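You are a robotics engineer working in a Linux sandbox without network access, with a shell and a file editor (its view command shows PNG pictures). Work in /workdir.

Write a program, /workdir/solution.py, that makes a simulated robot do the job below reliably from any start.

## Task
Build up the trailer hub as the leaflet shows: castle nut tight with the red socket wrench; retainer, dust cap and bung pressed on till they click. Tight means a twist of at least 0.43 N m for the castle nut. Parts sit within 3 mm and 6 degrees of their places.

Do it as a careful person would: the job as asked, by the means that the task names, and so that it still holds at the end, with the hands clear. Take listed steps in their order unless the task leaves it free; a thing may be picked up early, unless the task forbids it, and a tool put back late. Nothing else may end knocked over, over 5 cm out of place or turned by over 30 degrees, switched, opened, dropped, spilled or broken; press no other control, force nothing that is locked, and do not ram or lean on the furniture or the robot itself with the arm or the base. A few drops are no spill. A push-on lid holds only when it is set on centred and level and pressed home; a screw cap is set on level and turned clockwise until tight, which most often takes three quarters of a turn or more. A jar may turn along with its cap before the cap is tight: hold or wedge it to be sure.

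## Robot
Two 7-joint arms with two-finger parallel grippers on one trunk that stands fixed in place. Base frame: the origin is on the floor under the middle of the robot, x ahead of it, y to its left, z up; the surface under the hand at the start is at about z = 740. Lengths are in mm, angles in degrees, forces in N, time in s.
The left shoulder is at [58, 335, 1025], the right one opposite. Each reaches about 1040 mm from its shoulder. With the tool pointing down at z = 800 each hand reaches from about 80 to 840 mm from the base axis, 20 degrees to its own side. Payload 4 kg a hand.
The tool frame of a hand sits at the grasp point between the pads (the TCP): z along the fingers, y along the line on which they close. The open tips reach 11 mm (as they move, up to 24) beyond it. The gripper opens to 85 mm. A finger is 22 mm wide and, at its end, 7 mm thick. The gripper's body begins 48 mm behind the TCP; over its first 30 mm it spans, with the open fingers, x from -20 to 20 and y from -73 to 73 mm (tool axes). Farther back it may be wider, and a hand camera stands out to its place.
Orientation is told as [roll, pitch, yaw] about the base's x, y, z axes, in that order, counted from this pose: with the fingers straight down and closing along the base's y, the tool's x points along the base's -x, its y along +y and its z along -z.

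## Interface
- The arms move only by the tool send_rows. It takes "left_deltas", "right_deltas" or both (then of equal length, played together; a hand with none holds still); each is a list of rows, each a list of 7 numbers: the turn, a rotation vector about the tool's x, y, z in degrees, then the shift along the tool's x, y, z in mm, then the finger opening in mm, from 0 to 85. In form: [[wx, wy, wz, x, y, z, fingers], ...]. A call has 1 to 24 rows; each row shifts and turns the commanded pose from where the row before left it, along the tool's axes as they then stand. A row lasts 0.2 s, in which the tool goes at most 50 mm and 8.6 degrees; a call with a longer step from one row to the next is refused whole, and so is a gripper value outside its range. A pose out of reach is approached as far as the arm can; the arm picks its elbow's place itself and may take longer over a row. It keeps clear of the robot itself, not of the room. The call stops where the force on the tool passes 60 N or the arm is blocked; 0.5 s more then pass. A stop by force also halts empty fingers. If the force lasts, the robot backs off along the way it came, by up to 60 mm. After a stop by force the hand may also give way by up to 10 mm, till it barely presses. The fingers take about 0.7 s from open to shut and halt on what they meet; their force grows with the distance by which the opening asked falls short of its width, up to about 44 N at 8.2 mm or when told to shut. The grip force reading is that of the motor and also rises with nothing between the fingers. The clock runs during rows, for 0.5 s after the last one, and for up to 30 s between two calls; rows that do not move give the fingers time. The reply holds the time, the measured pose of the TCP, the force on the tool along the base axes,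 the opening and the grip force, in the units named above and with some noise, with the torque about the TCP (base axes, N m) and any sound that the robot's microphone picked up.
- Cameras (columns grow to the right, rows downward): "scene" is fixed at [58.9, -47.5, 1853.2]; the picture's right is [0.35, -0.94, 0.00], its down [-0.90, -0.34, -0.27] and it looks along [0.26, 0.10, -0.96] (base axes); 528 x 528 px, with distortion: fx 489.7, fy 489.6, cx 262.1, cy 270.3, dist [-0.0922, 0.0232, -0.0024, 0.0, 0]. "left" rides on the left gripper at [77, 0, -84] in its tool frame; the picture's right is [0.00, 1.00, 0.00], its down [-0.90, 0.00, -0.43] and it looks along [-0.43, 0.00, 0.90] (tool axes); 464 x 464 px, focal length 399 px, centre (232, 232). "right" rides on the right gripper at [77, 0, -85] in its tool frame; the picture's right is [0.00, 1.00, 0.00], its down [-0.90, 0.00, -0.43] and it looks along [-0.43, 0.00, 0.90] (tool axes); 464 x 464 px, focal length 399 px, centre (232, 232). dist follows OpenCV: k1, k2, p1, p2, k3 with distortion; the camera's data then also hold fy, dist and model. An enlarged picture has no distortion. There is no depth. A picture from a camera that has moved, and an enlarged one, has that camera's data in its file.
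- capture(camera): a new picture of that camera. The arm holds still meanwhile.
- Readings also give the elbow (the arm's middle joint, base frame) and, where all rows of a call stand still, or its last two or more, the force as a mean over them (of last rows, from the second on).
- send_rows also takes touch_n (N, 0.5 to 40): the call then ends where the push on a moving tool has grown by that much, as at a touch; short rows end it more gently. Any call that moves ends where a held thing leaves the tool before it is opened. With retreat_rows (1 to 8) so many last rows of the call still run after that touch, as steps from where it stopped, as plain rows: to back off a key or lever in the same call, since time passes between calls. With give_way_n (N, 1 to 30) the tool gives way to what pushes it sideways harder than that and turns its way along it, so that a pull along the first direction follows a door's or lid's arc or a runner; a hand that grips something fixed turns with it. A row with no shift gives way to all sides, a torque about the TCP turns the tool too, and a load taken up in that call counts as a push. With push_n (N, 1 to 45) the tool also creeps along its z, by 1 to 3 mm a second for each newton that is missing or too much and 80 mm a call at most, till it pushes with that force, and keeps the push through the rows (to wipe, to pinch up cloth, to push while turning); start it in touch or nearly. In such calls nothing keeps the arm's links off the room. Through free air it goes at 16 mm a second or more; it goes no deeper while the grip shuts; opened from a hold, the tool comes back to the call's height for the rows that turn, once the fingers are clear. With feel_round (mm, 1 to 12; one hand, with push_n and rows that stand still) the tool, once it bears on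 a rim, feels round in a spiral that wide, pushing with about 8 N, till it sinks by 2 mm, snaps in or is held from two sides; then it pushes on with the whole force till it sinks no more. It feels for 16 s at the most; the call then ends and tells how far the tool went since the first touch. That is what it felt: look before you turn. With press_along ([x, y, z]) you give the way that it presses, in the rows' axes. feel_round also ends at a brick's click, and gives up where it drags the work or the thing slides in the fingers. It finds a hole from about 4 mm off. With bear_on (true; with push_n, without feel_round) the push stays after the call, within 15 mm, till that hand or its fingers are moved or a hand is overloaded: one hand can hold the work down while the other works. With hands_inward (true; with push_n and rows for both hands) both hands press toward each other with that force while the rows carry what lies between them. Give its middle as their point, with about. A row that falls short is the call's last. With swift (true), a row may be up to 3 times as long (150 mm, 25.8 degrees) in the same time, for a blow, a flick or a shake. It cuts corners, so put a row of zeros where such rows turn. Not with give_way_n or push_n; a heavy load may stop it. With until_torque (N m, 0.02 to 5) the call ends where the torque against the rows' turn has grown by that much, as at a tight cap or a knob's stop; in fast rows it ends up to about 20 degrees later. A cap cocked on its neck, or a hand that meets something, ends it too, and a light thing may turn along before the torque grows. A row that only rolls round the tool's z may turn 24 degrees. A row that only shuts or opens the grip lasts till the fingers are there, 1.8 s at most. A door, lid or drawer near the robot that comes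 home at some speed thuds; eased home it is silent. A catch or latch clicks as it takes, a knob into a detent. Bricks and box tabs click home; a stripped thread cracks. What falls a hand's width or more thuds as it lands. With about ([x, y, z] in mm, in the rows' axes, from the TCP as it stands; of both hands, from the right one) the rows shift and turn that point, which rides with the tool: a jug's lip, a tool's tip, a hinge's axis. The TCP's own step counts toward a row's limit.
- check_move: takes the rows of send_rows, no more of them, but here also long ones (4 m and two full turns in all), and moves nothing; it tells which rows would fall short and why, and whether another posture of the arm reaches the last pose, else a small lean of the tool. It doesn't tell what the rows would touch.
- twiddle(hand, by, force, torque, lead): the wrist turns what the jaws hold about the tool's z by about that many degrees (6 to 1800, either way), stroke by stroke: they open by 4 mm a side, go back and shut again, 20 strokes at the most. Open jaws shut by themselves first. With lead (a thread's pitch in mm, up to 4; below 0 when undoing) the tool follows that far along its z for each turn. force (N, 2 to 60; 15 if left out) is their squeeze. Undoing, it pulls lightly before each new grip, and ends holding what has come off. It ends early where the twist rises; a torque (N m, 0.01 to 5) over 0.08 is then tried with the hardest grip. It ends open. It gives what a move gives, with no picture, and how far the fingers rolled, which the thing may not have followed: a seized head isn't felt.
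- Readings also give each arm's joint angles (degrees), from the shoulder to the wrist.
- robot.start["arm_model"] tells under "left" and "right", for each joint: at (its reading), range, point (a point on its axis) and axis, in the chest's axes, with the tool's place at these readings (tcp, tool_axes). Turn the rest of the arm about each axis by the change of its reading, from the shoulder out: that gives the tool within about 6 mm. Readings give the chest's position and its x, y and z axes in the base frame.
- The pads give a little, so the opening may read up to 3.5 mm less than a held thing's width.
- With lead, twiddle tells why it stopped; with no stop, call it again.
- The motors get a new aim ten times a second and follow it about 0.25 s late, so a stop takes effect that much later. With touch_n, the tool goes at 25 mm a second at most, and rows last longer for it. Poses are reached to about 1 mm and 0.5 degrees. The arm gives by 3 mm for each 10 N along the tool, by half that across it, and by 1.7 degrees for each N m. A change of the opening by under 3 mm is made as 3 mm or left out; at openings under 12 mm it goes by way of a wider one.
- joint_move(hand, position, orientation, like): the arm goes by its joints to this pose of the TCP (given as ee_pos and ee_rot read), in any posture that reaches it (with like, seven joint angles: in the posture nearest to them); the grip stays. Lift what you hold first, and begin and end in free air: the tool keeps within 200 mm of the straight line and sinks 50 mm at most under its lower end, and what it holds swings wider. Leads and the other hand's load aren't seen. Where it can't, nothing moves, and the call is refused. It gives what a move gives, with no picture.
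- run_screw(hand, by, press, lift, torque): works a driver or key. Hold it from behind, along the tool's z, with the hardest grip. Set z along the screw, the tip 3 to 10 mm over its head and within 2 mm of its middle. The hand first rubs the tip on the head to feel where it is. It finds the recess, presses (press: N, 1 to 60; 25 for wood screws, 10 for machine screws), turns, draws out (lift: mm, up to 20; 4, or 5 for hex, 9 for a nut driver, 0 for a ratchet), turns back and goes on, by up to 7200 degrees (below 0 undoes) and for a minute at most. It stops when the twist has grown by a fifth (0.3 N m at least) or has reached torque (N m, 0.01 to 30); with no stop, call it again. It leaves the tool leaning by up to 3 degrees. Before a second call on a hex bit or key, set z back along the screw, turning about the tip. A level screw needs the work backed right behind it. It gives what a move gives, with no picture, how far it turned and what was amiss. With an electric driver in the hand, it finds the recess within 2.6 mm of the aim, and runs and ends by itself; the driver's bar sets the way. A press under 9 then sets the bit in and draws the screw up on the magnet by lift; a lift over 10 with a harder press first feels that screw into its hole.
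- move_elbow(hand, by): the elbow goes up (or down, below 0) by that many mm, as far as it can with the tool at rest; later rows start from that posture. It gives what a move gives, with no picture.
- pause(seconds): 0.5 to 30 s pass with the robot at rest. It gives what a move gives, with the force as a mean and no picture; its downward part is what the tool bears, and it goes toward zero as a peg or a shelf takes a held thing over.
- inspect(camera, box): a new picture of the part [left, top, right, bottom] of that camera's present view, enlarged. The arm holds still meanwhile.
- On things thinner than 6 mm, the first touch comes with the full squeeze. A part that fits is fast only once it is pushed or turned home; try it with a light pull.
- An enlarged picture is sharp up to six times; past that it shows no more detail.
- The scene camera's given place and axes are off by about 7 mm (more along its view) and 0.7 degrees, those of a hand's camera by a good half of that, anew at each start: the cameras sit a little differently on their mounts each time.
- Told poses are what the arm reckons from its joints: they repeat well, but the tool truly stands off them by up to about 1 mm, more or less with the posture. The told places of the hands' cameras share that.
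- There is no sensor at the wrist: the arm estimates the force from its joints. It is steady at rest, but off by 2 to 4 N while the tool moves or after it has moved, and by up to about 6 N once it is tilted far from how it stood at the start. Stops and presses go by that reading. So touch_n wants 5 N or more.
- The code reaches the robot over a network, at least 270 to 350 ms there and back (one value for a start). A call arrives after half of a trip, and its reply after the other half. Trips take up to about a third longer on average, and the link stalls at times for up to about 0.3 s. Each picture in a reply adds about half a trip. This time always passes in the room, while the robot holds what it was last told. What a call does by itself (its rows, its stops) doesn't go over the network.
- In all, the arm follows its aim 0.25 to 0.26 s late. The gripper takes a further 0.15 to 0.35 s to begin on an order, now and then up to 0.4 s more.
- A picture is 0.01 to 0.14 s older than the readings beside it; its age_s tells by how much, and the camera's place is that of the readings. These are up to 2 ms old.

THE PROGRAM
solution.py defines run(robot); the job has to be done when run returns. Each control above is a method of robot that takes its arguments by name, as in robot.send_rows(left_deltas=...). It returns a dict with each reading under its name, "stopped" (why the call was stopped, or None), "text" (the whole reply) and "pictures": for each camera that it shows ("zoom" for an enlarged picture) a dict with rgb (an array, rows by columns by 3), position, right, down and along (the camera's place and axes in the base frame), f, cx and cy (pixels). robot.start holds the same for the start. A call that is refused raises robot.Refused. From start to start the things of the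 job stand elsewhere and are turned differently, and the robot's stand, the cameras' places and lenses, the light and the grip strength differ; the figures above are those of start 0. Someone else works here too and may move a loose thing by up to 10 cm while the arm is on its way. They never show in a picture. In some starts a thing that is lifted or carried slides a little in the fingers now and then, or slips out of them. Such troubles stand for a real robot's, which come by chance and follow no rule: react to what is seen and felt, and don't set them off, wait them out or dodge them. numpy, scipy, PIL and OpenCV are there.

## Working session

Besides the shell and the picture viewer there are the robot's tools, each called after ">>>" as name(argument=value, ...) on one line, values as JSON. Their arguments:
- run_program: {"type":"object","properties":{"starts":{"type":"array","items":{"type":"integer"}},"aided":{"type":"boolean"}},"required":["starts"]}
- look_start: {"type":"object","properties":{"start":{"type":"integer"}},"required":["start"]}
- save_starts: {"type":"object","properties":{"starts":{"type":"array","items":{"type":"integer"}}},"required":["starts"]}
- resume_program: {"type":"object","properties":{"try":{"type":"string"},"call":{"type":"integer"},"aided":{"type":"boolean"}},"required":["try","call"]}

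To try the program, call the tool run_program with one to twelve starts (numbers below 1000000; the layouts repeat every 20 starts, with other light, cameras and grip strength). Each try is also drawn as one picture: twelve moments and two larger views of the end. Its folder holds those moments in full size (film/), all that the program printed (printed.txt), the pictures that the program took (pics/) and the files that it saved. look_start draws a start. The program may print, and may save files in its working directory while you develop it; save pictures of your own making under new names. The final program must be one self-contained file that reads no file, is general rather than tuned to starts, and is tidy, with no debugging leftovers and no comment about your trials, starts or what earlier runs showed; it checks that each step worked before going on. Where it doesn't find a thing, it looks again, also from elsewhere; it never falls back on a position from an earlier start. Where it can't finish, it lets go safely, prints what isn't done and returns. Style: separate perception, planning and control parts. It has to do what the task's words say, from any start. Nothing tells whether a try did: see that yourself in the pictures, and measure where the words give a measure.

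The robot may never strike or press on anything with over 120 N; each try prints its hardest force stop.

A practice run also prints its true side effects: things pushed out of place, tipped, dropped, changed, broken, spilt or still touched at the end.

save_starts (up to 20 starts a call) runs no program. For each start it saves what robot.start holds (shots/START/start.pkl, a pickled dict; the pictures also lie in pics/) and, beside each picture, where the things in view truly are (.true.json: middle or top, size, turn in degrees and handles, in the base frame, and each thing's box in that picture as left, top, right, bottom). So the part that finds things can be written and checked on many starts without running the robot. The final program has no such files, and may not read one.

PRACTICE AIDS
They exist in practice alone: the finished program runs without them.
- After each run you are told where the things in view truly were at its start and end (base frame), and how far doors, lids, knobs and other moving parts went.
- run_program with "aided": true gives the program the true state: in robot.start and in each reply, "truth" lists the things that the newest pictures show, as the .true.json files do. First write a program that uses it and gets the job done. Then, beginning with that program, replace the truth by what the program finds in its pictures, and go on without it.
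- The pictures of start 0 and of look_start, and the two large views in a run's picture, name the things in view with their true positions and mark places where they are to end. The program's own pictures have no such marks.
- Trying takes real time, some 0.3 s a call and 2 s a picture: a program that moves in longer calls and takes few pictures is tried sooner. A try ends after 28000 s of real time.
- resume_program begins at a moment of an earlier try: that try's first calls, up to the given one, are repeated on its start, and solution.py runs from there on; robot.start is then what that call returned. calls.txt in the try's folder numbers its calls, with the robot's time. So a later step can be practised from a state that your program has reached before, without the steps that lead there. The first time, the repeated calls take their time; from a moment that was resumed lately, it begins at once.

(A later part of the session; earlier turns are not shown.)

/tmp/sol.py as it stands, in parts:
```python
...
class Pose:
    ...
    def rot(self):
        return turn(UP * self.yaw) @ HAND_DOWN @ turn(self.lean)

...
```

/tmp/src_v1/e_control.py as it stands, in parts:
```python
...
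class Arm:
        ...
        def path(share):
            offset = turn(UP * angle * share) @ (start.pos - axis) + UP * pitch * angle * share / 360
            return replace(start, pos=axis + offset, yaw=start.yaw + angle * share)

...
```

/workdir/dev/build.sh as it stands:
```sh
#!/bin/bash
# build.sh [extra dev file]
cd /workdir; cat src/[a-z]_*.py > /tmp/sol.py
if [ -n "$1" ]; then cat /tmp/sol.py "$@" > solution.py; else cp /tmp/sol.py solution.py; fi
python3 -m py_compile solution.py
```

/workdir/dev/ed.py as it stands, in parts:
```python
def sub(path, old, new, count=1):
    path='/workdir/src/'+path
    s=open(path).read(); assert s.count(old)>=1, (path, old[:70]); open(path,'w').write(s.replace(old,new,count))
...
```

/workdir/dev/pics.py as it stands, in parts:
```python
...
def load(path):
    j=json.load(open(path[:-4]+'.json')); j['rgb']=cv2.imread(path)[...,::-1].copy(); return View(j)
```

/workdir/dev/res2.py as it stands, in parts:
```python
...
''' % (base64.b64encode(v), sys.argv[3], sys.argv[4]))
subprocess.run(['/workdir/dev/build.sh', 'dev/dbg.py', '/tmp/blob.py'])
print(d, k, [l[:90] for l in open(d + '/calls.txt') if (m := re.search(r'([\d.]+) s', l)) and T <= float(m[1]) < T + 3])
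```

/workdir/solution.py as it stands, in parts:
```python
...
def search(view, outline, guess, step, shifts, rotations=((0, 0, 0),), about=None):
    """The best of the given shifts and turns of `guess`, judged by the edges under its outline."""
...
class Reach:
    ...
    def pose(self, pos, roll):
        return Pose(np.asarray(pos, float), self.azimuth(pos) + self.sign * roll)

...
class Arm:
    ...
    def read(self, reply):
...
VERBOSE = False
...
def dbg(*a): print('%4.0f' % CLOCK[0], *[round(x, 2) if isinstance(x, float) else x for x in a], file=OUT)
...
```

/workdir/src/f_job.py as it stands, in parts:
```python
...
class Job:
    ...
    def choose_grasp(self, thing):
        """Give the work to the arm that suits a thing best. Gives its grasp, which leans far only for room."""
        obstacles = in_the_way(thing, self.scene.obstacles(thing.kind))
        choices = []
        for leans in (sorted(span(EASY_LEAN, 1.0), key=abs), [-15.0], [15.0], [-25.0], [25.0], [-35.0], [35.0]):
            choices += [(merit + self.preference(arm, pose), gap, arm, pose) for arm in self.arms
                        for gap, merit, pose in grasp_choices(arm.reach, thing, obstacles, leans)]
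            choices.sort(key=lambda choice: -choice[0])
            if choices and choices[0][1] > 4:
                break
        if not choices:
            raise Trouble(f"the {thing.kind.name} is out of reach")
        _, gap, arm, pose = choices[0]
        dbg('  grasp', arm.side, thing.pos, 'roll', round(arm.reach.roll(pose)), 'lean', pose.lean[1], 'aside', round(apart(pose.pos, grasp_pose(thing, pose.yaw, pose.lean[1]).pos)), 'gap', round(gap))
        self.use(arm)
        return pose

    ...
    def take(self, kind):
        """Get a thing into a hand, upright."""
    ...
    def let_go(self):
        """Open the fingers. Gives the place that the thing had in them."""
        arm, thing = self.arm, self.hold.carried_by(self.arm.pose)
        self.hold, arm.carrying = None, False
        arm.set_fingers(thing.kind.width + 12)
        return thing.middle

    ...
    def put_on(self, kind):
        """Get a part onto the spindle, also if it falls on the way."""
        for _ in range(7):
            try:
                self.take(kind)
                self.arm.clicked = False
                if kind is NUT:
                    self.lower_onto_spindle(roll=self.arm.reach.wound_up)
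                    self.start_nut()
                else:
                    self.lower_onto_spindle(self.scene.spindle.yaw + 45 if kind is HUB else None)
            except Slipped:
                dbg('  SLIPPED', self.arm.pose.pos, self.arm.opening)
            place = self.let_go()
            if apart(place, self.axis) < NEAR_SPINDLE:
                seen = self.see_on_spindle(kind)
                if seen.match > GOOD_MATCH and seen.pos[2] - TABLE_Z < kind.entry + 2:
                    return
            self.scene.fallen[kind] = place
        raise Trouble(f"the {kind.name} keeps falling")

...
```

```bash
cd /workdir; rm -rf /tmp/src_v6; cp -r src /tmp/src_v6; cat dev/ed.py
cat > dev/final.sh <<'E'
#!/bin/bash
# clean build
cd /workdir; cat src/[a-z]_*.py | grep -v '^\s*dbg(' > solution.py
python3 -m py_compile solution.py && python3 dev/lint.py solution.py
E
chmod +x dev/final.sh
cat > dev/lint.py <<'E'
import ast, sys, re, builtins, collections
src = open(sys.argv[1]).read(); tree = ast.parse(src)
for i, l in enumerate(src.splitlines(), 1):
    if len(l) > 120: print('long', i, len(l), l.strip()[:60])
    if l != l.rstrip(): print('trailing', i)
    if re.search(r'dbg|VERBOSE|traceback|truth|open\(|pickle', l): print('leftover', i, l.strip())
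loads = collections.Counter(); attrs = collections.Counter()
for n in ast.walk(tree):
    if isinstance(n, ast.Name) and isinstance(n.ctx, ast.Load): loads[n.id] += 1
    if isinstance(n, ast.Attribute) and isinstance(n.ctx, ast.Load): attrs[n.attr] += 1
top = set()
for n in tree.body:
    if isinstance(n, (ast.FunctionDef, ast.ClassDef)): top.add(n.name)
    elif isinstance(n, ast.Assign):
        for t in n.targets: top |= {x.id for x in ast.walk(t) if isinstance(x, ast.Name)}
    elif isinstance(n, (ast.Import, ast.ImportFrom)): top |= {(a.asname or a.name) for a in n.names}
print('unused top:', sorted(t for t in top if not loads[t]))
for c in [n for n in tree.body if isinstance(n, ast.ClassDef)]:
    for m in c.body:
        name = m.name if isinstance(m, ast.FunctionDef) else m.target.id if isinstance(m, ast.AnnAssign) else None
        if name and not name.startswith('__') and not attrs[name]: print('unused member', c.name, name)
for n in ast.walk(tree):
    if isinstance(n, ast.Attribute) and isinstance(n.ctx, ast.Store) and not attrs[n.attr]: print('unused attr', n.attr, n.lineno)
def funcs(body):
    for n in body:
        if isinstance(n, ast.FunctionDef): yield n
        elif isinstance(n, ast.ClassDef): yield from funcs(n.body)
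for f in funcs(tree.body):
    st = {x.id for x in ast.walk(f) if isinstance(x, ast.Name) and isinstance(x.ctx, ast.Store)}
    args = {x.arg for x in ast.walk(f) if isinstance(x, ast.arg)}
    inner = {x.name for x in ast.walk(f) if isinstance(x, (ast.FunctionDef, ast.ExceptHandler))}
    ld = {x.id for x in ast.walk(f) if isinstance(x, ast.Name) and isinstance(x.ctx, ast.Load)}
    un = (st | args) - ld - {'_', 'self'}
    if un: print('unused in', f.name, un)
    ud = ld - st - args - inner - top - set(dir(builtins))
    if ud: print('undefined in', f.name, ud)
E
dev/final.sh; grep -n -B2 -A2 '^\s*dbg(' src/*.py | grep -A3 -E ':\s*$' | head -80
```

```text
def sub(path, old, new, count=1):
    path='/workdir/src/'+path
    s=open(path).read(); assert s.count(old)>=1, (path, old[:70]); open(path,'w').write(s.replace(old,new,count))
def between(path, a, b, new):
    path='/workdir/src/'+path
    s=open(path).read(); i=s.index(a); j=s.index(b,i); open(path,'w').write(s[:i]+new+s[j:])
src/c_see.py-417-                                            and angle_between(swung.axis, steady.axis) > 4):
--
src/c_see.py-476-        values = solve(values, [entry for entry in fits if entry[2].match > 0.5])
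src/c_see.py-477-    thing = placed(values)
--
src/e_control.py-72-        if stopped:
src/e_control.py-73-            self.aim = self.pose
src/e_control.py:74:            dbg('   stop', self.pose.pos, self.force, stopped[:90]) if 'as much as was asked' not in stopped else None
src/e_control.py-75-        if stopped and self.carrying and "left the tool" in stopped:
src/e_control.py-76-            raise Slipped("a thing has left the fingers")
--
src/e_control.py-128-        for attempt in range(3):
src/e_control.py-129-            if attempt:
src/e_control.py:130:                dbg('   posture', self.pose.pos, target.pos, self.joints)
src/e_control.py-131-                self.straighten()
src/e_control.py-132-            self.aim = self.pose
--
src/e_control.py-176-            if stopped or at_rest or (until_click and self.clicked) or start.pos[2] - self.pose.pos[2] > 35:
src/e_control.py-177-                break
src/e_control.py-178-        lowest = self.pose.pos[2]
src/e_control.py:179:        dbg('   pressed', self.pose.pos, self.force, self.opening, self.clicked)
--
src/f_job.py-144-    def measure_spindle(self, arm):
--
src/f_job.py-158-                arm.correction, self.scene.spindle = correction, found
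src/f_job.py-159-                self.axes[arm.side] = (found.pos + tip.pos) / 2 if tip.match > GOOD_MATCH else found.pos
--
src/f_job.py-230-            if kind not in scene.note(spot(view, scene.wanted())):
src/f_job.py:231:                dbg('  not there', kind.name)
src/f_job.py-232-                del scene.loose[kind]
src/f_job.py-233-            elif apart(scene.loose[kind].pos, thing.pos) < 20:
--
src/f_job.py-249-                view = arm.look_at(place, 1.3 * kind.extent + 18)
src/f_job.py-250-                thing = locate_fallen(view, kind, place, scene.floors(view, place, kind))
--
src/f_job.py-252-                if thing.match > FAIR_MATCH and not (scene.doubts(thing) or scene.in_core(thing.middle)):
src/f_job.py-253-                    if thing.match > SURE_MATCH:
--
src/f_job.py-307-            return False
src/f_job.py-308-        seen = locate(arm.look_at(thing.top if thing.upright else thing.middle, kind.extent + 8), thing, 8)
--
src/f_job.py-310-        if seen.match < (FAIR_MATCH if thing.upright else 0.15):
src/f_job.py-311-            return False
--
src/f_job.py-317-        arm.settle(pose, within=0.5)
--
src/f_job.py-321-        if -kind.gives - slack < arm.opening - kind.width < 2.5 + slack and self.lift(seen):
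--
src/f_job.py-343-            pose, angle = self.choose_tipping(thing) or (self.choose_grasp(thing), None)
src/f_job.py-344-            if not self.try_grasp(thing, pose):
src/f_job.py:345:                dbg('  missed')
src/f_job.py-346-                scene.misses.append(thing)
src/f_job.py-347-                self.arm.failures.append(pose)
--
src/f_job.py-382-        if seen.match > GOOD_MATCH:
src/f_job.py-383-            self.hold = seen
--
src/f_job.py-391-            obstacles = np.vstack([obstacles, (*pose.pos[:2], TABLE_Z + WRENCH.height, 1000)])
--
src/f_job.py-395-        if arm.follow(way, step=steps) or np.linalg.norm(arm.pose.pos - way[-1].pos) > 10:
src/f_job.py:396:            dbg('  carry fell short', arm.pose.pos, arm.joints)
src/f_job.py-397-            arm.travel(way[-1].at(max(way[-1].pos[2], TRAVEL_Z)))
src/f_job.py-398-            arm.move(way[-1], step=15.0)
--
src/f_job.py-454-            for width in (2.0, 4.0):
src/f_job.py-455-                if self.held_height > kind.entry:
src/f_job.py-456-                    arm.feel_for_hole(width)
src/f_job.py-457-                    arm.feel_to(arm.aim.at(end.pos[2]))
src/f_job.py:458:                    dbg('  felt', round(self.held_height, 1), arm.pose.pos - start.pos, arm.force)
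src/f_job.py-459-            if self.held_height <= kind.entry:
src/f_job.py-460-                return
--
src/f_job.py-471-        arm.move(Pose(at_height(self.axis, z), arm.aim.yaw))
--
src/f_job.py-487-            except Slipped:
src/f_job.py:488:                dbg('  SLIPPED', self.arm.pose.pos, self.arm.opening)
src/f_job.py-489-            place = self.let_go()
src/f_job.py-490-            if apart(place, self.axis) < NEAR_SPINDLE:
--
src/f_job.py-513-        for force in (kind.press_force, 46.0, 53.0, 53.0):Sorry: IndentationError: expected an indented block after 'except' statement on line 1887 (solution.py, line 1888)
```

```bash
cd /workdir; cat > /tmp/e1.py <<'E'
import sys; sys.path.insert(0,'/workdir/dev')
from ed import *
sub('f_job.py','''            try:
                self.take(kind)
                self.arm.clicked = False''','''            with suppress(Slipped):
                self.take(kind)
                self.arm.clicked = False''')
sub('f_job.py','''            except Slipped:
                dbg('  SLIPPED', self.arm.pose.pos, self.arm.opening)
            place = self.let_go()
''','''            place = self.let_go()
''')
sub('f_job.py',"        _, gap, arm, pose = choices[0]\n","        *_, arm, pose = choices[0]\n")
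sub('f_job.py',"'gap', round(gap))","'gap', round(choices[0][1]))")
E
python3 /tmp/e1.py; dev/final.sh; wc solution.py
```

```text
unused top: []
 2034 11139 95371 solution.py
```

>>> run_program(starts=[1000,1001,1002,1003,1004,1005,1006,1007,1008,1009,1010,1011], aided=false)

```text
start 1000: the program ran to its end; ended at 961 s after 463 calls; force stops 0; side effects: none; picture: runs/046_start1000/film.png
truly, at the start (base frame, mm): grease seal middle [603.0, 178.0, 744.0], turned 43.0 degrees; large bearing middle [652.0, 421.0, 747.0], turned 26.0 degrees; hub casting middle [384.0, 294.0, 775.0], turned -169.0 degrees; small bearing middle [600.0, 302.0, 747.0], turned -155.0 degrees; spindle washer middle [370.0, 10.0, 760.0], turned -90.0 degrees; castle nut middle [279.0, 25.0, 747.0], turned 102.0 degrees; nut retainer middle [296.0, -225.0, 746.0], turned 55.0 degrees; dust cap middle [341.0, 103.0, 759.0], turned -121.0 degrees; rubber bung middle [514.0, 10.0, 747.0], turned -176.0 degrees; trailer hub leaflet middle [779.0, 132.0, 873.0], turned -83.0 degrees; red socket wrench middle [552.0, -115.0, 779.0], turned -115.0 degrees
truly, at the end (base frame, mm): hub casting middle [480.0, 150.0, 825.0], turned -180.0 degrees; small bearing middle [480.0, 150.0, 849.0], turned -25.0 degrees; castle nut middle [279.0, 25.0, 747.0], turned 102.0 degrees; nut retainer middle [296.0, -225.0, 746.0], turned 55.0 degrees; dust cap middle [341.0, 103.0, 759.0], turned -121.0 degrees; rubber bung middle [514.0, 10.0, 747.0], turned -176.0 degrees
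Stopped: the spindle washer isn't to be seen. Not done: fit the spindle washer; fit the castle nut; tighten the castle nut and put the wrench back; fit the nut retainer; fit the dust cap; fit the rubber bung.

start 1001: the program ran to its end; ended at 1118 s after 556 calls; force stops 0; side effects: none; picture: runs/046_start1001/film.png
truly, at the start (base frame, mm): grease seal middle [427.0, 334.0, 744.0], turned 51.0 degrees; large bearing middle [388.0, 157.0, 747.0], turned 66.0 degrees; hub casting middle [513.0, 179.0, 775.0], turned -5.0 degrees; small bearing middle [632.0, 407.0, 747.0], turned -15.0 degrees; spindle washer middle [470.0, -90.0, 760.0], turned -90.0 degrees; castle nut middle [719.0, 2.0, 747.0], turned 129.0 degrees; nut retainer middle [448.0, -8.0, 746.0], turned 52.0 degrees; dust cap middle [584.0, -230.0, 759.0], turned 29.0 degrees; rubber bung middle [516.0, -372.0, 747.0], turned 126.0 degrees; red socket wrench middle [694.0, -319.0, 779.0], turned -114.0 degrees
truly, at the end (base frame, mm): hub casting middle [580.0, 50.0, 825.0], turned -94.0 degrees; castle nut middle [580.0, 50.0, 866.0], turned -109.0 degrees; dust cap middle [580.0, 50.0, 875.0], turned 54.0 degrees; rubber bung middle [580.0, 50.0, 897.0], turned 167.0 degrees; red socket wrench middle [692.0, -321.0, 779.0], turned -114.0 degrees
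The hub is built up.

start 1002: the program ran to its end; ended at 1118 s after 543 calls; force stops 0; side effects: none; picture: runs/046_start1002/film.png
truly, at the start (base frame, mm): grease seal middle [420.0, 236.0, 744.0], turned -170.0 degrees; large bearing middle [283.0, 174.0, 747.0], turned 13.0 degrees; hub casting middle [425.0, 386.0, 775.0], turned -27.0 degrees; small bearing middle [291.0, 406.0, 747.0], turned 40.0 degrees; spindle washer middle [320.0, -90.0, 760.0], turned -90.0 degrees; castle nut middle [402.0, -62.0, 747.0], turned 33.0 degrees; nut retainer middle [269.0, -192.0, 746.0], turned -75.0 degrees; dust cap middle [303.0, -290.0, 759.0], turned 9.0 degrees; rubber bung middle [481.0, -131.0, 747.0], turned -53.0 degrees; red socket wrench middle [495.0, -286.0, 779.0], turned -102.0 degrees
truly, at the end (base frame, mm): hub casting middle [430.0, 50.0, 825.0], turned 0.0 degrees; nut retainer middle [430.0, 50.0, 871.0], turned -50.0 degrees; dust cap middle [430.0, 50.0, 875.0], turned 44.0 degrees; rubber bung middle [430.0, 50.0, 896.0], turned -33.0 degrees; red socket wrench middle [495.0, -288.0, 779.0], turned -102.0 degrees
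The hub is built up.

start 1003: the program ran to its end; ended at 1114 s after 571 calls; force stops 0; side effects: none; picture: runs/046_start1003/film.png
truly, at the start (base frame, mm): grease seal middle [371.0, 58.0, 744.0], turned 30.0 degrees; large bearing middle [605.0, 149.0, 747.0], turned -60.0 degrees; hub casting middle [461.0, 200.0, 775.0], turned 21.0 degrees; small bearing middle [483.0, 354.0, 747.0], turned -139.0 degrees; spindle washer middle [420.0, -140.0, 760.0], turned -90.0 degrees; castle nut middle [358.0, -87.0, 747.0], turned 48.0 degrees; nut retainer middle [510.0, -236.0, 746.0], turned 118.0 degrees; dust cap middle [386.0, -253.0, 759.0], turned 164.0 degrees; rubber bung middle [617.0, -194.0, 747.0], turned -100.0 degrees; red socket wrench middle [597.0, -336.0, 779.0], turned -107.0 degrees
truly, at the end (base frame, mm): hub casting middle [530.0, 0.0, 825.0], turned -2.0 degrees; castle nut middle [530.0, 0.0, 866.0], turned 170.0 degrees; dust cap middle [530.0, 0.0, 875.0], turned -175.0 degrees; rubber bung middle [530.0, 0.0, 897.0], turned -109.0 degrees; red socket wrench middle [598.0, -337.0, 779.0], turned -108.0 degrees
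The hub is built up.

start 1004: the program ran to its end; ended at 1245 s after 593 calls; force stops 0; side effects: none; picture: runs/046_start1004/film.png
truly, at the start (base frame, mm): grease seal middle [396.0, 99.0, 744.0], turned 150.0 degrees; large bearing middle [388.0, -45.0, 747.0], turned 68.0 degrees; hub casting middle [472.0, 335.0, 775.0], turned 36.0 degrees; small bearing middle [485.0, 169.0, 747.0], turned 5.0 degrees; spindle washer middle [420.0, -140.0, 760.0], turned -90.0 degrees; castle nut middle [371.0, -218.0, 747.0], turned 163.0 degrees; nut retainer middle [573.0, -216.0, 746.0], turned 108.0 degrees; dust cap middle [481.0, -245.0, 759.0], turned -21.0 degrees; rubber bung middle [573.0, -145.0, 747.0], turned 88.0 degrees; red socket wrench middle [537.0, -367.0, 779.0], turned -104.0 degrees
truly, at the end (base frame, mm): hub casting middle [530.0, 0.0, 825.0], turned -4.0 degrees; spindle washer middle [529.0, 0.0, 857.0], turned -122.0 degrees; castle nut middle [530.0, 0.0, 866.0], turned 54.0 degrees; dust cap middle [530.0, 0.0, 875.0], turned 3.0 degrees; rubber bung middle [530.0, 0.0, 896.0], turned 154.0 degrees; red socket wrench middle [537.0, -370.0, 779.0], turned -106.0 degrees
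The hub is built up.

start 1005: the program ran to its end; ended at 1253 s after 606 calls; force stops 0; side effects: none; picture: runs/046_start1005/film.png
truly, at the start (base frame, mm): grease seal middle [305.0, 168.0, 744.0], turned -99.0 degrees; large bearing middle [272.0, 343.0, 747.0], turned 162.0 degrees; hub casting middle [459.0, 186.0, 775.0], turned 55.0 degrees; small bearing middle [350.0, 325.0, 747.0], turned -85.0 degrees; spindle washer middle [320.0, -140.0, 760.0], turned -90.0 degrees; castle nut middle [580.0, 5.0, 747.0], turned 58.0 degrees; nut retainer middle [471.0, -163.0, 746.0], turned 110.0 degrees; dust cap middle [299.0, -274.0, 759.0], turned -4.0 degrees; rubber bung middle [544.0, -67.0, 747.0], turned 47.0 degrees; red socket wrench middle [564.0, -317.0, 779.0], turned -89.0 degrees; trailer hub leaflet middle [744.0, 8.0, 873.0], turned -85.0 degrees
truly, at the end (base frame, mm): hub casting middle [430.0, 0.0, 825.0], turned 83.0 degrees; small bearing middle [430.0, 0.0, 848.0], turned -120.0 degrees; spindle washer middle [430.0, 0.0, 857.0], turned -102.0 degrees; castle nut middle [430.0, 0.0, 866.0], turned 173.0 degrees; nut retainer middle [430.0, 0.0, 871.0], turned 129.0 degrees; dust cap middle [430.0, 0.0, 875.0], turned 102.0 degrees; rubber bung middle [430.0, 0.0, 896.0], turned 121.0 degrees; red socket wrench middle [563.0, -318.0, 779.0], turned -89.0 degrees
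The hub is built up.

start 1006: the program ran to its end; ended at 1315 s after 626 calls; force stops 0; side effects: none; picture: runs/046_start1006/film.png
truly, at the start (base frame, mm): grease seal middle [368.0, 46.0, 744.0], turned -139.0 degrees; large bearing middle [483.0, 178.0, 747.0], turned -71.0 degrees; hub casting middle [525.0, 337.0, 775.0], turned 174.0 degrees; small bearing middle [414.0, 161.0, 747.0], turned 64.0 degrees; spindle washer middle [420.0, -90.0, 760.0], turned -90.0 degrees; castle nut middle [595.0, -128.0, 747.0], turned -70.0 degrees; nut retainer middle [389.0, -249.0, 746.0], turned 130.0 degrees; dust cap middle [482.0, -233.0, 759.0], turned -149.0 degrees; rubber bung middle [354.0, -122.0, 747.0], turned 136.0 degrees
truly, at the end (base frame, mm): hub casting middle [530.0, 50.0, 825.0], turned 179.0 degrees; spindle washer middle [530.0, 50.0, 857.0], turned -116.0 degrees; nut retainer middle [530.0, 50.0, 871.0], turned 153.0 degrees; dust cap middle [530.0, 50.0, 875.0], turned -124.0 degrees; rubber bung middle [530.0, 50.0, 897.0], turned 143.0 degrees; red socket wrench middle [638.0, -284.0, 779.0], turned -98.0 degrees
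The hub is built up.

start 1007: the program ran to its end; ended at 1132 s after 540 calls; force stops 0; side effects: none; picture: runs/046_start1007/film.png
truly, at the start (base frame, mm): grease seal middle [332.0, -4.0, 744.0], turned -108.0 degrees; large bearing middle [403.0, 82.0, 747.0], turned -60.0 degrees; hub casting middle [538.0, 218.0, 775.0], turned 77.0 degrees; small bearing middle [404.0, 272.0, 747.0], turned 67.0 degrees; spindle washer middle [370.0, -190.0, 760.0], turned -90.0 degrees; castle nut middle [620.0, -114.0, 747.0], turned 34.0 degrees; nut retainer middle [436.0, -322.0, 746.0], turned -72.0 degrees; dust cap middle [374.0, -427.0, 759.0], turned 113.0 degrees; rubber bung middle [307.0, -105.0, 747.0], turned 136.0 degrees; red socket wrench middle [531.0, -262.0, 779.0], turned -124.0 degrees; trailer hub leaflet middle [773.0, -162.0, 873.0], turned -86.0 degrees
truly, at the end (base frame, mm): hub casting middle [480.0, -50.0, 825.0], turned 88.0 degrees; spindle washer middle [479.0, -50.0, 857.0], turned -88.0 degrees; dust cap middle [480.0, -50.0, 875.0], turned 164.0 degrees; rubber bung middle [480.0, -50.0, 897.0], turned 118.0 degrees; red socket wrench middle [531.0, -262.0, 779.0], turned -125.0 degrees
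The hub is built up.

start 1008: the program ran to its end; ended at 1127 s after 556 calls; force stops 0; side effects: none; picture: runs/046_start1008/film.png
truly, at the start (base frame, mm): grease seal middle [393.0, 391.0, 744.0], turned 26.0 degrees; large bearing middle [437.0, 79.0, 747.0], turned 171.0 degrees; hub casting middle [613.0, 269.0, 775.0], turned -44.0 degrees; small bearing middle [581.0, 98.0, 747.0], turned 35.0 degrees; spindle washer middle [420.0, -190.0, 760.0], turned -90.0 degrees; castle nut middle [543.0, -192.0, 747.0], turned -25.0 degrees; nut retainer middle [436.0, -291.0, 746.0], turned 5.0 degrees; dust cap middle [673.0, -107.0, 759.0], turned 62.0 degrees; rubber bung middle [550.0, -442.0, 747.0], turned -129.0 degrees; red socket wrench middle [476.0, -413.0, 779.0], turned -83.0 degrees
truly, at the end (base frame, mm): hub casting middle [530.0, -50.0, 825.0], turned -3.0 degrees; small bearing middle [530.0, -50.0, 848.0], turned -26.0 degrees; dust cap middle [530.0, -50.0, 875.0], turned 83.0 degrees; rubber bung middle [530.0, -50.0, 897.0], turned -86.0 degrees; red socket wrench middle [476.0, -414.0, 779.0], turned -83.0 degrees
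The hub is built up.

start 1009: the program ran to its end; ended at 1164 s after 565 calls; force stops 0; side effects: none; picture: runs/046_start1009/film.png
truly, at the start (base frame, mm): grease seal middle [554.0, 64.0, 744.0], turned 62.0 degrees; large bearing middle [380.0, 5.0, 747.0], turned 30.0 degrees; hub casting middle [571.0, 206.0, 775.0], turned 38.0 degrees; small bearing middle [372.0, 248.0, 747.0], turned 147.0 degrees; spindle washer middle [420.0, -240.0, 760.0], turned -90.0 degrees; castle nut middle [396.0, -78.0, 747.0], turned -15.0 degrees; nut retainer middle [340.0, -107.0, 746.0], turned -63.0 degrees; dust cap middle [646.0, -177.0, 759.0], turned 90.0 degrees; rubber bung middle [558.0, -237.0, 747.0], turned 178.0 degrees; red socket wrench middle [581.0, -462.0, 779.0], turned -51.0 degrees
truly, at the end (base frame, mm): hub casting middle [530.0, -100.0, 825.0], turned 89.0 degrees; small bearing middle [530.0, -100.0, 848.0], turned 112.0 degrees; dust cap middle [530.0, -100.0, 875.0], turned 142.0 degrees; rubber bung middle [530.0, -100.0, 896.0], turned -107.0 degrees; red socket wrench middle [580.0, -460.0, 779.0], turned -52.0 degrees
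The hub is built up.

start 1010: the program ran to its end; ended at 1156 s after 558 calls; force stops 0; side effects: none; picture: runs/046_start1010/film.png
truly, at the start (base frame, mm): grease seal middle [572.0, 165.0, 744.0], turned 101.0 degrees; large bearing middle [270.0, 79.0, 747.0], turned 68.0 degrees; hub casting middle [380.0, 277.0, 775.0], turned -78.0 degrees; small bearing middle [283.0, 156.0, 747.0], turned -166.0 degrees; spindle washer middle [320.0, -40.0, 760.0], turned -90.0 degrees; castle nut middle [438.0, -166.0, 747.0], turned 151.0 degrees; nut retainer middle [299.0, -251.0, 746.0], turned -102.0 degrees; dust cap middle [528.0, -9.0, 759.0], turned -69.0 degrees; rubber bung middle [461.0, -99.0, 747.0], turned 83.0 degrees; red socket wrench middle [563.0, -202.0, 779.0], turned -89.0 degrees; trailer hub leaflet middle [767.0, 59.0, 873.0], turned -83.0 degrees
truly, at the end (base frame, mm): hub casting middle [430.0, 100.0, 825.0], turned -90.0 degrees; dust cap middle [430.0, 100.0, 875.0], turned 15.0 degrees; rubber bung middle [430.0, 100.0, 897.0], turned 103.0 degrees
The hub is built up.

start 1011: the program ran to its end; ended at 1079 s after 552 calls; force stops 0; side effects: none; picture: runs/046_start1011/film.png
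truly, at the start (base frame, mm): grease seal middle [412.0, 87.0, 744.0], turned -69.0 degrees; large bearing middle [461.0, 203.0, 747.0], turned -106.0 degrees; hub casting middle [682.0, 248.0, 775.0], turned 178.0 degrees; small bearing middle [549.0, 336.0, 747.0], turned -60.0 degrees; spindle washer middle [470.0, -140.0, 760.0], turned -90.0 degrees; castle nut middle [653.0, -280.0, 747.0], turned -138.0 degrees; nut retainer middle [422.0, -1.0, 746.0], turned -35.0 degrees; dust cap middle [622.0, -138.0, 759.0], turned 18.0 degrees; rubber bung middle [491.0, 45.0, 747.0], turned 106.0 degrees; red socket wrench middle [569.0, -262.0, 779.0], turned -86.0 degrees
truly, at the end (base frame, mm): hub casting middle [580.0, 0.0, 825.0], turned 176.0 degrees; small bearing middle [580.0, 0.0, 848.0], turned -94.0 degrees; dust cap middle [580.0, 0.0, 875.0], turned 134.0 degrees; rubber bung middle [580.0, 0.0, 897.0], turned -42.0 degrees; red socket wrench middle [571.0, -263.0, 779.0], turned -90.0 degrees
The hub is built up.
```

View /workdir/runs/046_start1000/film.png

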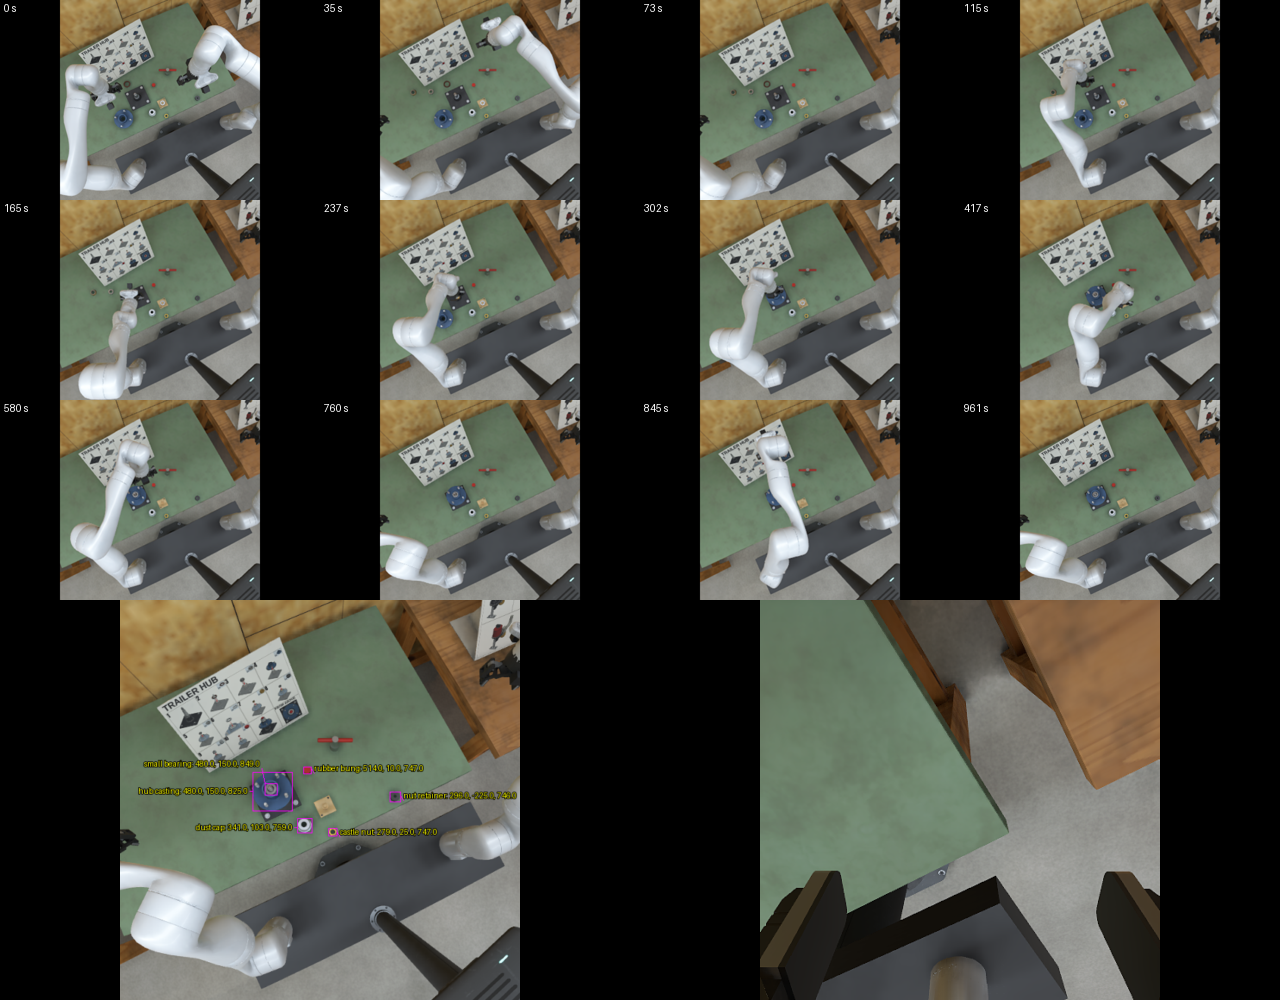

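```bash
cd /workdir; cp solution.py /tmp/sol_046.py; ls runs/046_start1000; ls runs/046_start1000/pics | wc -l; cut -c1-150 runs/046_start1000/calls.txt | sed -n 195,330p
```

```text
calls.txt
film
film.png
pics
printed.txt
solution.py
372
195 369.4 s inspect
196 371.5 s send_rows
197 372.6 s send_rows
198 373.7 s send_rows
199 374.8 s send_rows
200 375.9 s send_rows
201 377.0 s send_rows
202 378.1 s send_rows
203 380.9 s send_rows
204 382.0 s send_rows
205 383.1 s send_rows
206 384.1 s send_rows
207 385.3 s send_rows
208 386.4 s send_rows
209 388.2 s send_rows
210 389.3 s send_rows
211 390.4 s send_rows
212 392.1 s send_rows
213 393.4 s send_rows
214 394.5 s send_rows
215 396.1 s send_rows
216 396.6 s inspect
217 398.2 s send_rows
218 400.0 s send_rows
219 400.4 s capture
220 402.7 s send_rows
221 410.0 s send_rows
222 410.4 s inspect
223 411.8 s send_rows
224 413.0 s send_rows
225 414.1 s send_rows
226 415.1 s send_rows
227 416.3 s send_rows
228 417.4 s send_rows
229 419.4 s send_rows
230 420.6 s send_rows
231 422.3 s send_rows
232 424.4 s send_rows
233 426.8 s send_rows
234 428.7 s send_rows
235 430.6 s send_rows
236 431.7 s send_rows
237 432.1 s capture
238 432.9 s inspect
239 436.3 s inspect
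240 443.2 s send_rows
241 443.6 s capture
242 444.3 s inspect
243 447.8 s inspect
244 456.5 s send_rows
245 458.3 s send_rows
246 458.7 s capture
247 459.4 s inspect
248 463.0 s inspect
249 466.7 s inspect
250 469.4 s inspect
251 474.3 s send_rows
252 474.7 s capture
253 476.8 s send_rows
254 477.2 s capture
255 479.6 s send_rows
256 480.0 s capture
257 480.7 s inspect
258 484.4 s inspect
259 489.3 s send_rows
260 489.8 s capture
261 490.4 s inspect
262 494.0 s inspect
263 500.7 s send_rows
264 503.2 s send_rows
265 503.7 s capture
266 505.8 s send_rows
267 506.2 s capture
268 508.6 s send_rows
269 509.0 s capture
270 511.2 s send_rows
271 511.6 s capture
272 512.3 s inspect
273 514.7 s inspect
274 519.6 s send_rows
275 520.0 s capture
276 520.6 s inspect
277 527.1 s send_rows
278 527.5 s capture
279 533.5 s send_rows
280 535.2 s send_rows
281 535.6 s capture
282 536.3 s inspect
283 539.0 s inspect
284 544.2 s send_rows
285 544.6 s capture
286 546.7 s send_rows
287 547.1 s capture
288 549.5 s send_rows
289 550.0 s capture
290 552.0 s send_rows
291 552.4 s capture
292 553.0 s inspect
293 558.3 s send_rows
294 561.1 s send_rows
295 561.5 s capture
296 562.2 s inspect
297 567.0 s send_rows
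298 567.4 s capture
299 569.8 s send_rows
300 570.2 s capture
301 570.9 s inspect
302 574.6 s inspect
303 580.1 s send_rows
304 580.5 s capture
305 581.2 s inspect
306 585.0 s inspect
307 590.3 s send_rows
308 590.7 s capture
309 594.7 s send_rows
310 599.3 s joint_move
311 600.5 s send_rows
312 601.0 s capture
313 601.8 s inspect
314 607.9 s send_rows
315 612.8 s send_rows
316 614.9 s send_rows
317 616.8 s send_rows
318 618.9 s send_rows
319 619.3 s capture
320 620.1 s inspect
321 623.9 s inspect
322 630.5 s send_rows
323 631.0 s capture
324 631.6 s inspect
325 635.1 s inspect
326 643.9 s send_rows
327 645.7 s send_rows
328 646.1 s capture
329 646.9 s inspect
330 650.3 s inspect
```

```bash
cd /workdir; cat dev/pics.py; ls runs/046_start1000/pics | grep png | sed -n 38,90p | tr '\n' ' '; ls runs/046_start1000/film
```

```text
from logs import *
import json
def load(path):
    j=json.load(open(path[:-4]+'.json')); j['rgb']=cv2.imread(path)[...,::-1].copy(); return View(j)
198_zoom.png 202_left.png 205_zoom.png 218_zoom.png 230_zoom.png 253_zoom.png 256_left.png 259_zoom.png 275_left.png 276_zoom.png 277_zoom.png 280_left.png 281_zoom.png 282_zoom.png 285_left.png 286_zoom.png 287_zoom.png 288_zoom.png 290_zoom.png 292_left.png 294_left.png 296_left.png 297_zoom.png 298_zoom.png 300_left.png 301_zoom.png 302_zoom.png 306_right.png 308_right.png 310_right.png 312_right.png 313_zoom.png 314_zoom.png 316_right.png 317_zoom.png 320_right.png 323_right.png 324_zoom.png 325_zoom.png 327_right.png 329_right.png 332_right.png 334_right.png 335_zoom.png 338_left.png 339_zoom.png 341_left.png 343_left.png 344_zoom.png 345_zoom.png 348_left.png 349_zoom.png 350_zoom.png 00_0s.png
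01_35s.png
02_73s.png
03_115s.png
04_165s.png
05_237s.png
06_302s.png
07_417s.png
08_580s.png
09_760s.png
10_845s.png
11_961s.png
```

```bash
cd /workdir/runs/046_start1000/pics; python3 -c "
import cv2,numpy as np
n='253_zoom 256_left 259_zoom 275_left 276_zoom 277_zoom 280_left 281_zoom 282_zoom 285_left 286_zoom 287_zoom'.split()
im=[]
for k in n:
    a=cv2.resize(cv2.imread(k+'.png'),(464,464)); cv2.putText(a,k,(5,20),0,0.7,(0,255,255),2); im.append(a)
cv2.imwrite('/tmp/m.png',np.vstack([np.hstack(im[i:i+4]) for i in (0,4,8)]))"
```

```text
(no output)
```

View /tmp/m.png

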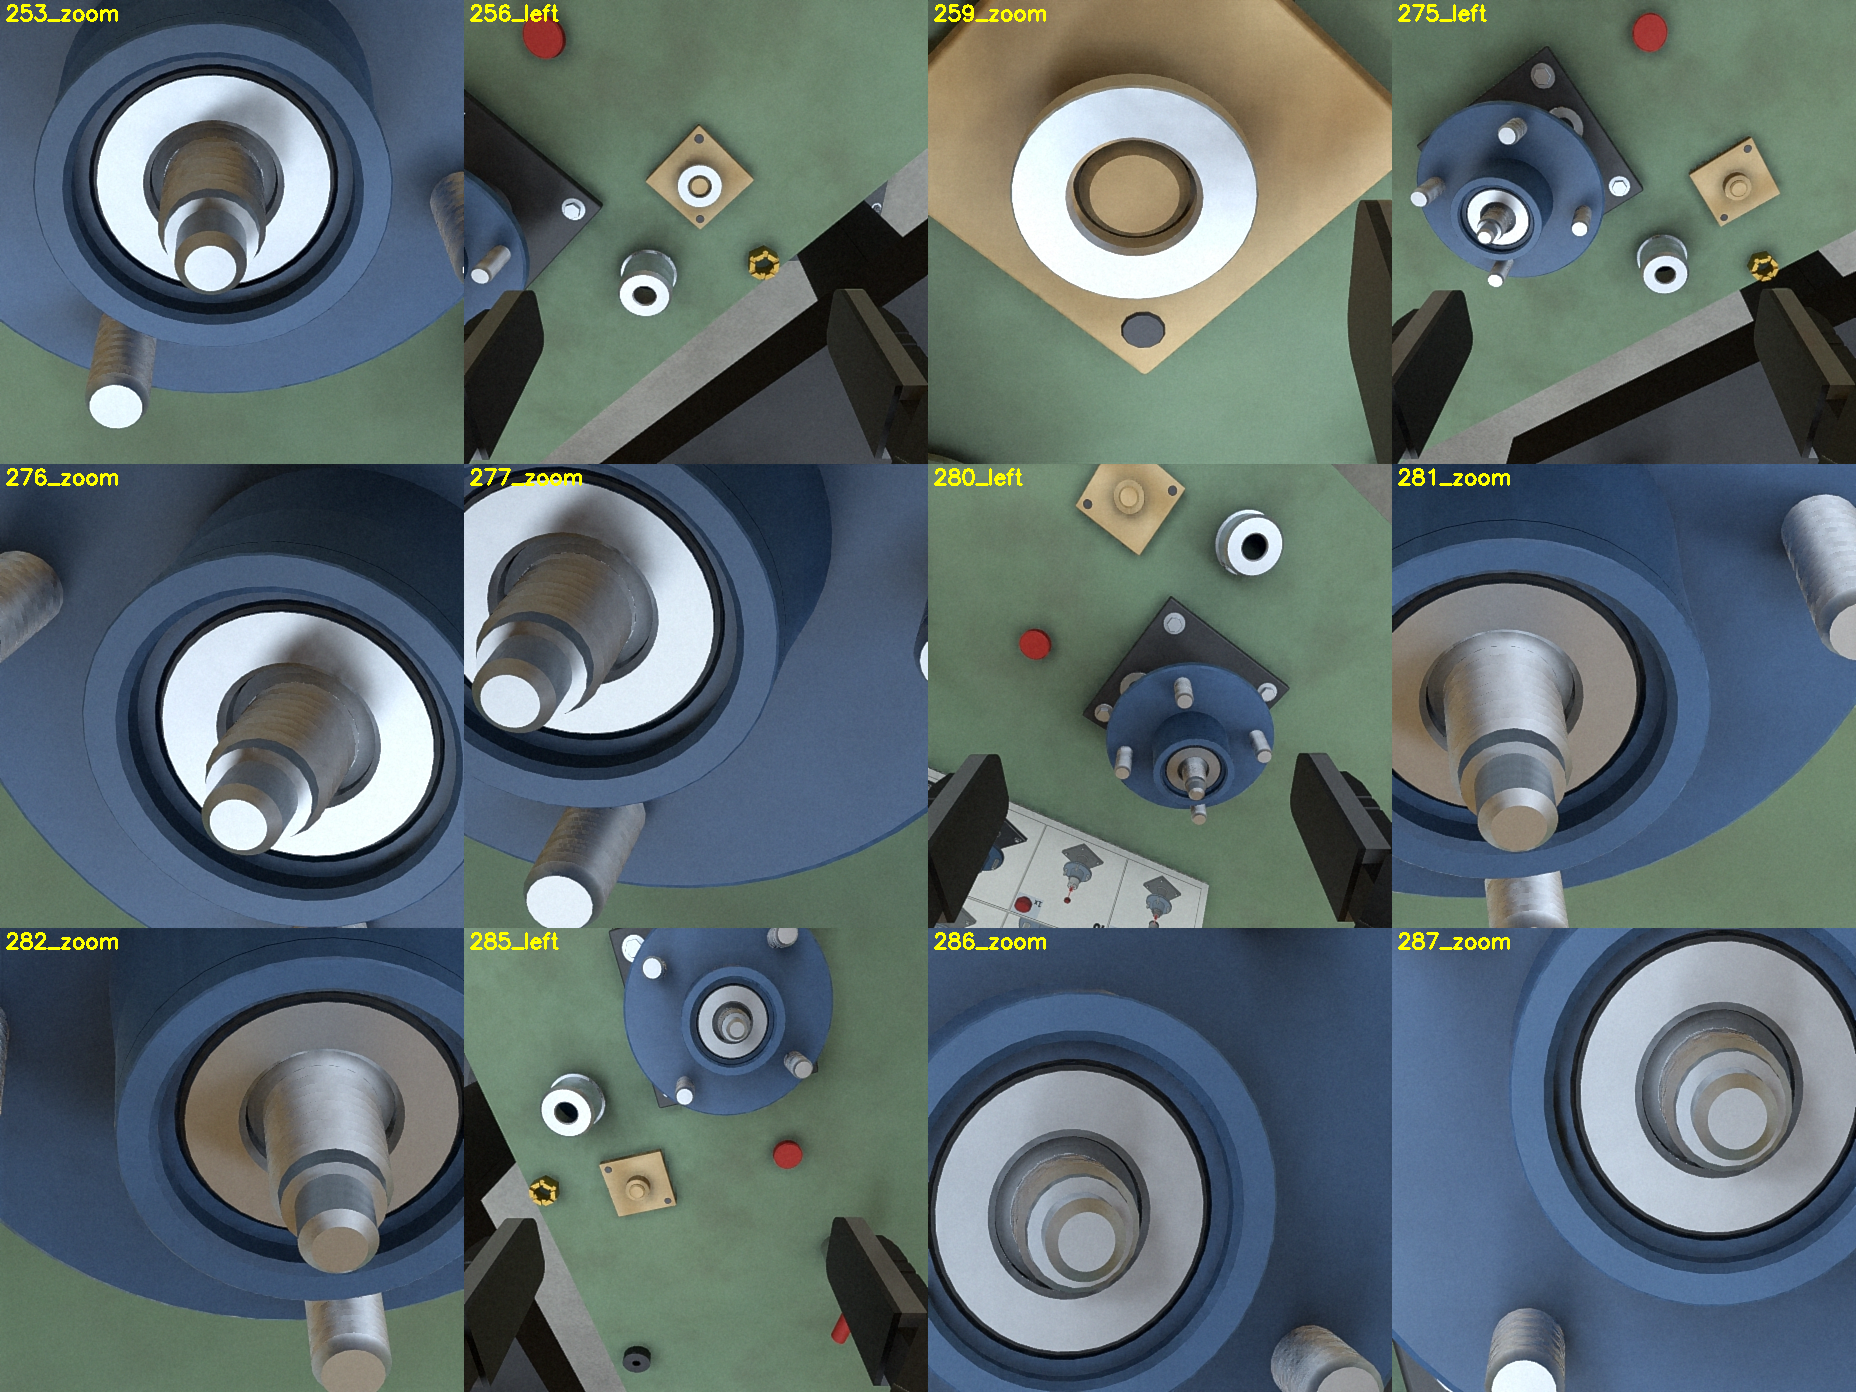

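```bash
cd /workdir; cat dev/logs.py; cat dev/x4.py; cat dev/x6.py; cat dev/res2.py; cd dev; cat > /tmp/t1.py <<'E'
import sys; sys.path.insert(0,'/workdir/dev')
from pics import *
d='/workdir/runs/046_start1000/pics/'
def ray(v,px,z):
    r=v.rot@np.r_[(np.array(px)-v.centre)/v.focal,1]; return v.pos+r*(z-v.pos[2])/r[2]
v=load(d+'275_left.png'); print(v.pos, ray(v,(232,232),740), ray(v,(1562-1392,125),754))
v=load(d+'280_left.png'); print(v.pos, ray(v,(232,232),740), ray(v,(1136-928,690-464),754))
E
python3 /tmp/t1.py
```

```text
import sys, glob, pickle, numpy as np, cv2
sys.path.insert(0, '/tmp'); import importlib, sol
from sol import *
sol.dbg = lambda *a: None
np.set_printoptions(precision=1, suppress=True, linewidth=220, legacy='1.25')
KINDS = {k.name: k for k in LOOSE + (SPINDLE,)}
def entries(pattern, name):
    for d in sorted(glob.glob('/workdir/runs/%s' % pattern)):
        try: log = pickle.load(open(d + '/log.pkl', 'rb'))
        except Exception: continue
        for e in log:
            if e[0] != name: continue
            v = View.__new__(View); v.__dict__.update(e[1])
            a = [Thing(KINDS[x[0]], x[1], x[2]) if isinstance(x, tuple) and isinstance(x[0], str) else KINDS[x] if isinstance(x, str) else x for x in e[2]]
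            yield d.split('/')[-1], v, a, e[3], e[4]
def draw(v, outline, things, size=400):
    k = size / v.rgb.shape[0]; im = cv2.resize(v.rgb, None, fx=k, fy=k, interpolation=cv2.INTER_AREA if k < 1 else cv2.INTER_CUBIC).copy()
    for t, c in zip(things, ((0, 255, 0), (255, 0, 255), (255, 255, 0))):
        for p in (v.project(trace(v, outline, t)[0]) + 0.5) * k: cv2.circle(im, (int(p[0]), int(p[1])), 1, c, -1)
    return im
def sheet(ims, cols, out, labels=None):
    if labels:
        for im, l in zip(ims, labels): cv2.putText(im, l, (3, 14), 0, 0.45, (255, 255, 0), 1)
    ims = ims + [ims[0] * 0] * (-len(ims) % cols)
    cv2.imwrite(out, np.vstack([np.hstack(ims[i:i + cols]) for i in range(0, len(ims), cols)])[..., ::-1])
# whole job, with drops at random rows of the carries
RNG = None; CHANCE = 0.5; DROPS = {}; PLAN = [None]
_carry = Job.carry_to; _follow = Arm.follow
def carry_to(job, pose):
    k = job.hold.kind
    PLAN[0] = job if RNG.random() < CHANCE * 0.5 ** DROPS.get(k, 0) and apart(pose.pos, job.arm.pose.pos) > 30 else None
    try: _carry(job, pose)
    finally: PLAN[0] = None
def follow(arm, way, step=45.0, turn_step=8.0, **options):
    job = PLAN[0]
    if job is None: return _follow(arm, way, step, turn_step, **options)
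    PLAN[0] = None; kind = job.hold.kind; DROPS[kind] = DROPS.get(kind, 0) + 1
    poses = in_steps([arm.aim, *way], step, turn_step)
    rows = [(*turn_of(a.rot.T @ b.rot), *((b.pos - a.pos) @ a.rot)) for a, b in zip(poses, poses[1:])]
    n = int(np.clip(len(rows) * RNG.random() ** 0.7, 0, len(rows) - 1)); lead = max(n - 2, 0)
    rows = [[*map(float, r), float(arm.asked_opening if i < lead else min(85, kind.width + 8))] for i, r in enumerate(rows[:n + 3])]
    for i in range(0, len(rows), 24):
        r = arm.robot.send_rows(**{arm.side + '_deltas': rows[i:i + 24]}); arm.read(r)
        if r.get('stopped'): break
    arm.aim = arm.pose
    t = job.hold.carried_by(poses[n]); dbg('DROP', kind.name, 'r', round(apart(t.pos, job.axis)), 'h', round(t.lowest - 740))
    raise Slipped()
Job.carry_to = carry_to; Arm.follow = follow
_main = main
def main(robot):
    global RNG
    seed = int(abs(robot.start['left_ee_pos'][0]) * 10) + int(robot.start['pictures']['left']['rgb'].sum())
    RNG = np.random.default_rng(seed)
    if FLIP and seed % 2:
        pb = Job.put_back
        def put_back(job):
            h = job.homes[WRENCH]
            if not hasattr(job, 'flipped'): job.flipped = 1; job.homes[WRENCH] = h.moved(rotation=180 * UP); print('FLIPPED')
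            pb(job)
        Job.put_back = put_back
    _main(robot)
FLIP = False
# wrench or hub dropped again and again
def main(robot):
    global RNG, CHANCE
    seed = int(abs(robot.start['left_ee_pos'][0]) * 10) + int(robot.start['pictures']['left']['rgb'].sum())
    RNG = np.random.default_rng(seed)
    job = Job(robot); job.prepare()
    kind = HUB if seed % 3 == 0 else WRENCH
    try:
        while CLOCK[0] < 750:
            dbg('== take')
            try:
                job.take(kind)
                DROPS.clear(); CHANCE = 1
                pose = carrying_pose(job.hold, at_height(job.axis + heading(RNG.uniform(0, 360)) * (130 if kind is HUB else 0), 905), job.arm.reach.pose(job.axis, RNG.uniform(40, 320)).yaw)
                job.carry_to(pose)
                CHANCE = 0
            except Slipped:
                CHANCE = 0
                job.scene.fallen[kind] = job.let_go()
        job.take(kind); job.put_back(); print('done')
    except Trouble as e: print(e)
    job.stand_down(robot.Refused)
# res2.py RUN TIME X Y: resume after a fall at that time, from the last checkpoint before it
import sys, glob, pickle, base64, subprocess, re
d = glob.glob('/workdir/runs/%s' % sys.argv[1])[0]; ck = pickle.load(open(d + '/ck.pkl', 'rb')); T = float(sys.argv[2])
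k, v = [(k, v) for k, v in ck.items() if pickle.loads(v)['t'] <= T and k.startswith(('lower', 'put_back'))][-1]
open('/tmp/blob.py', 'w').write('''BLOB = %r
def main(robot):
    job = restore(robot, BLOB); kind = job.hold.kind
    job.hold = None
    for a in job.arms: a.carrying = False; a.__dict__.setdefault('failures', [])
    job.scene.fallen[kind] = vec(%s, %s, 760)
    if kind is WRENCH: job.tighten_nut()
    else: job.put_on(kind)
    print('done')
''' % (base64.b64encode(v), sys.argv[3], sys.argv[4]))
subprocess.run(['/workdir/dev/build.sh', 'dev/dbg.py', '/tmp/blob.py'])
print(d, k, [l[:90] for l in open(d + '/calls.txt') if (m := re.search(r'([\d.]+) s', l)) and T <= float(m[1]) < T + 3])
[ 525.7   30.7 1084. ] [385.7 120.3 740. ] [500. 106. 754.]
[ 359.3   25.6 1084.8] [488.8 125.8 740. ] [491.9 100.6 754. ]
```

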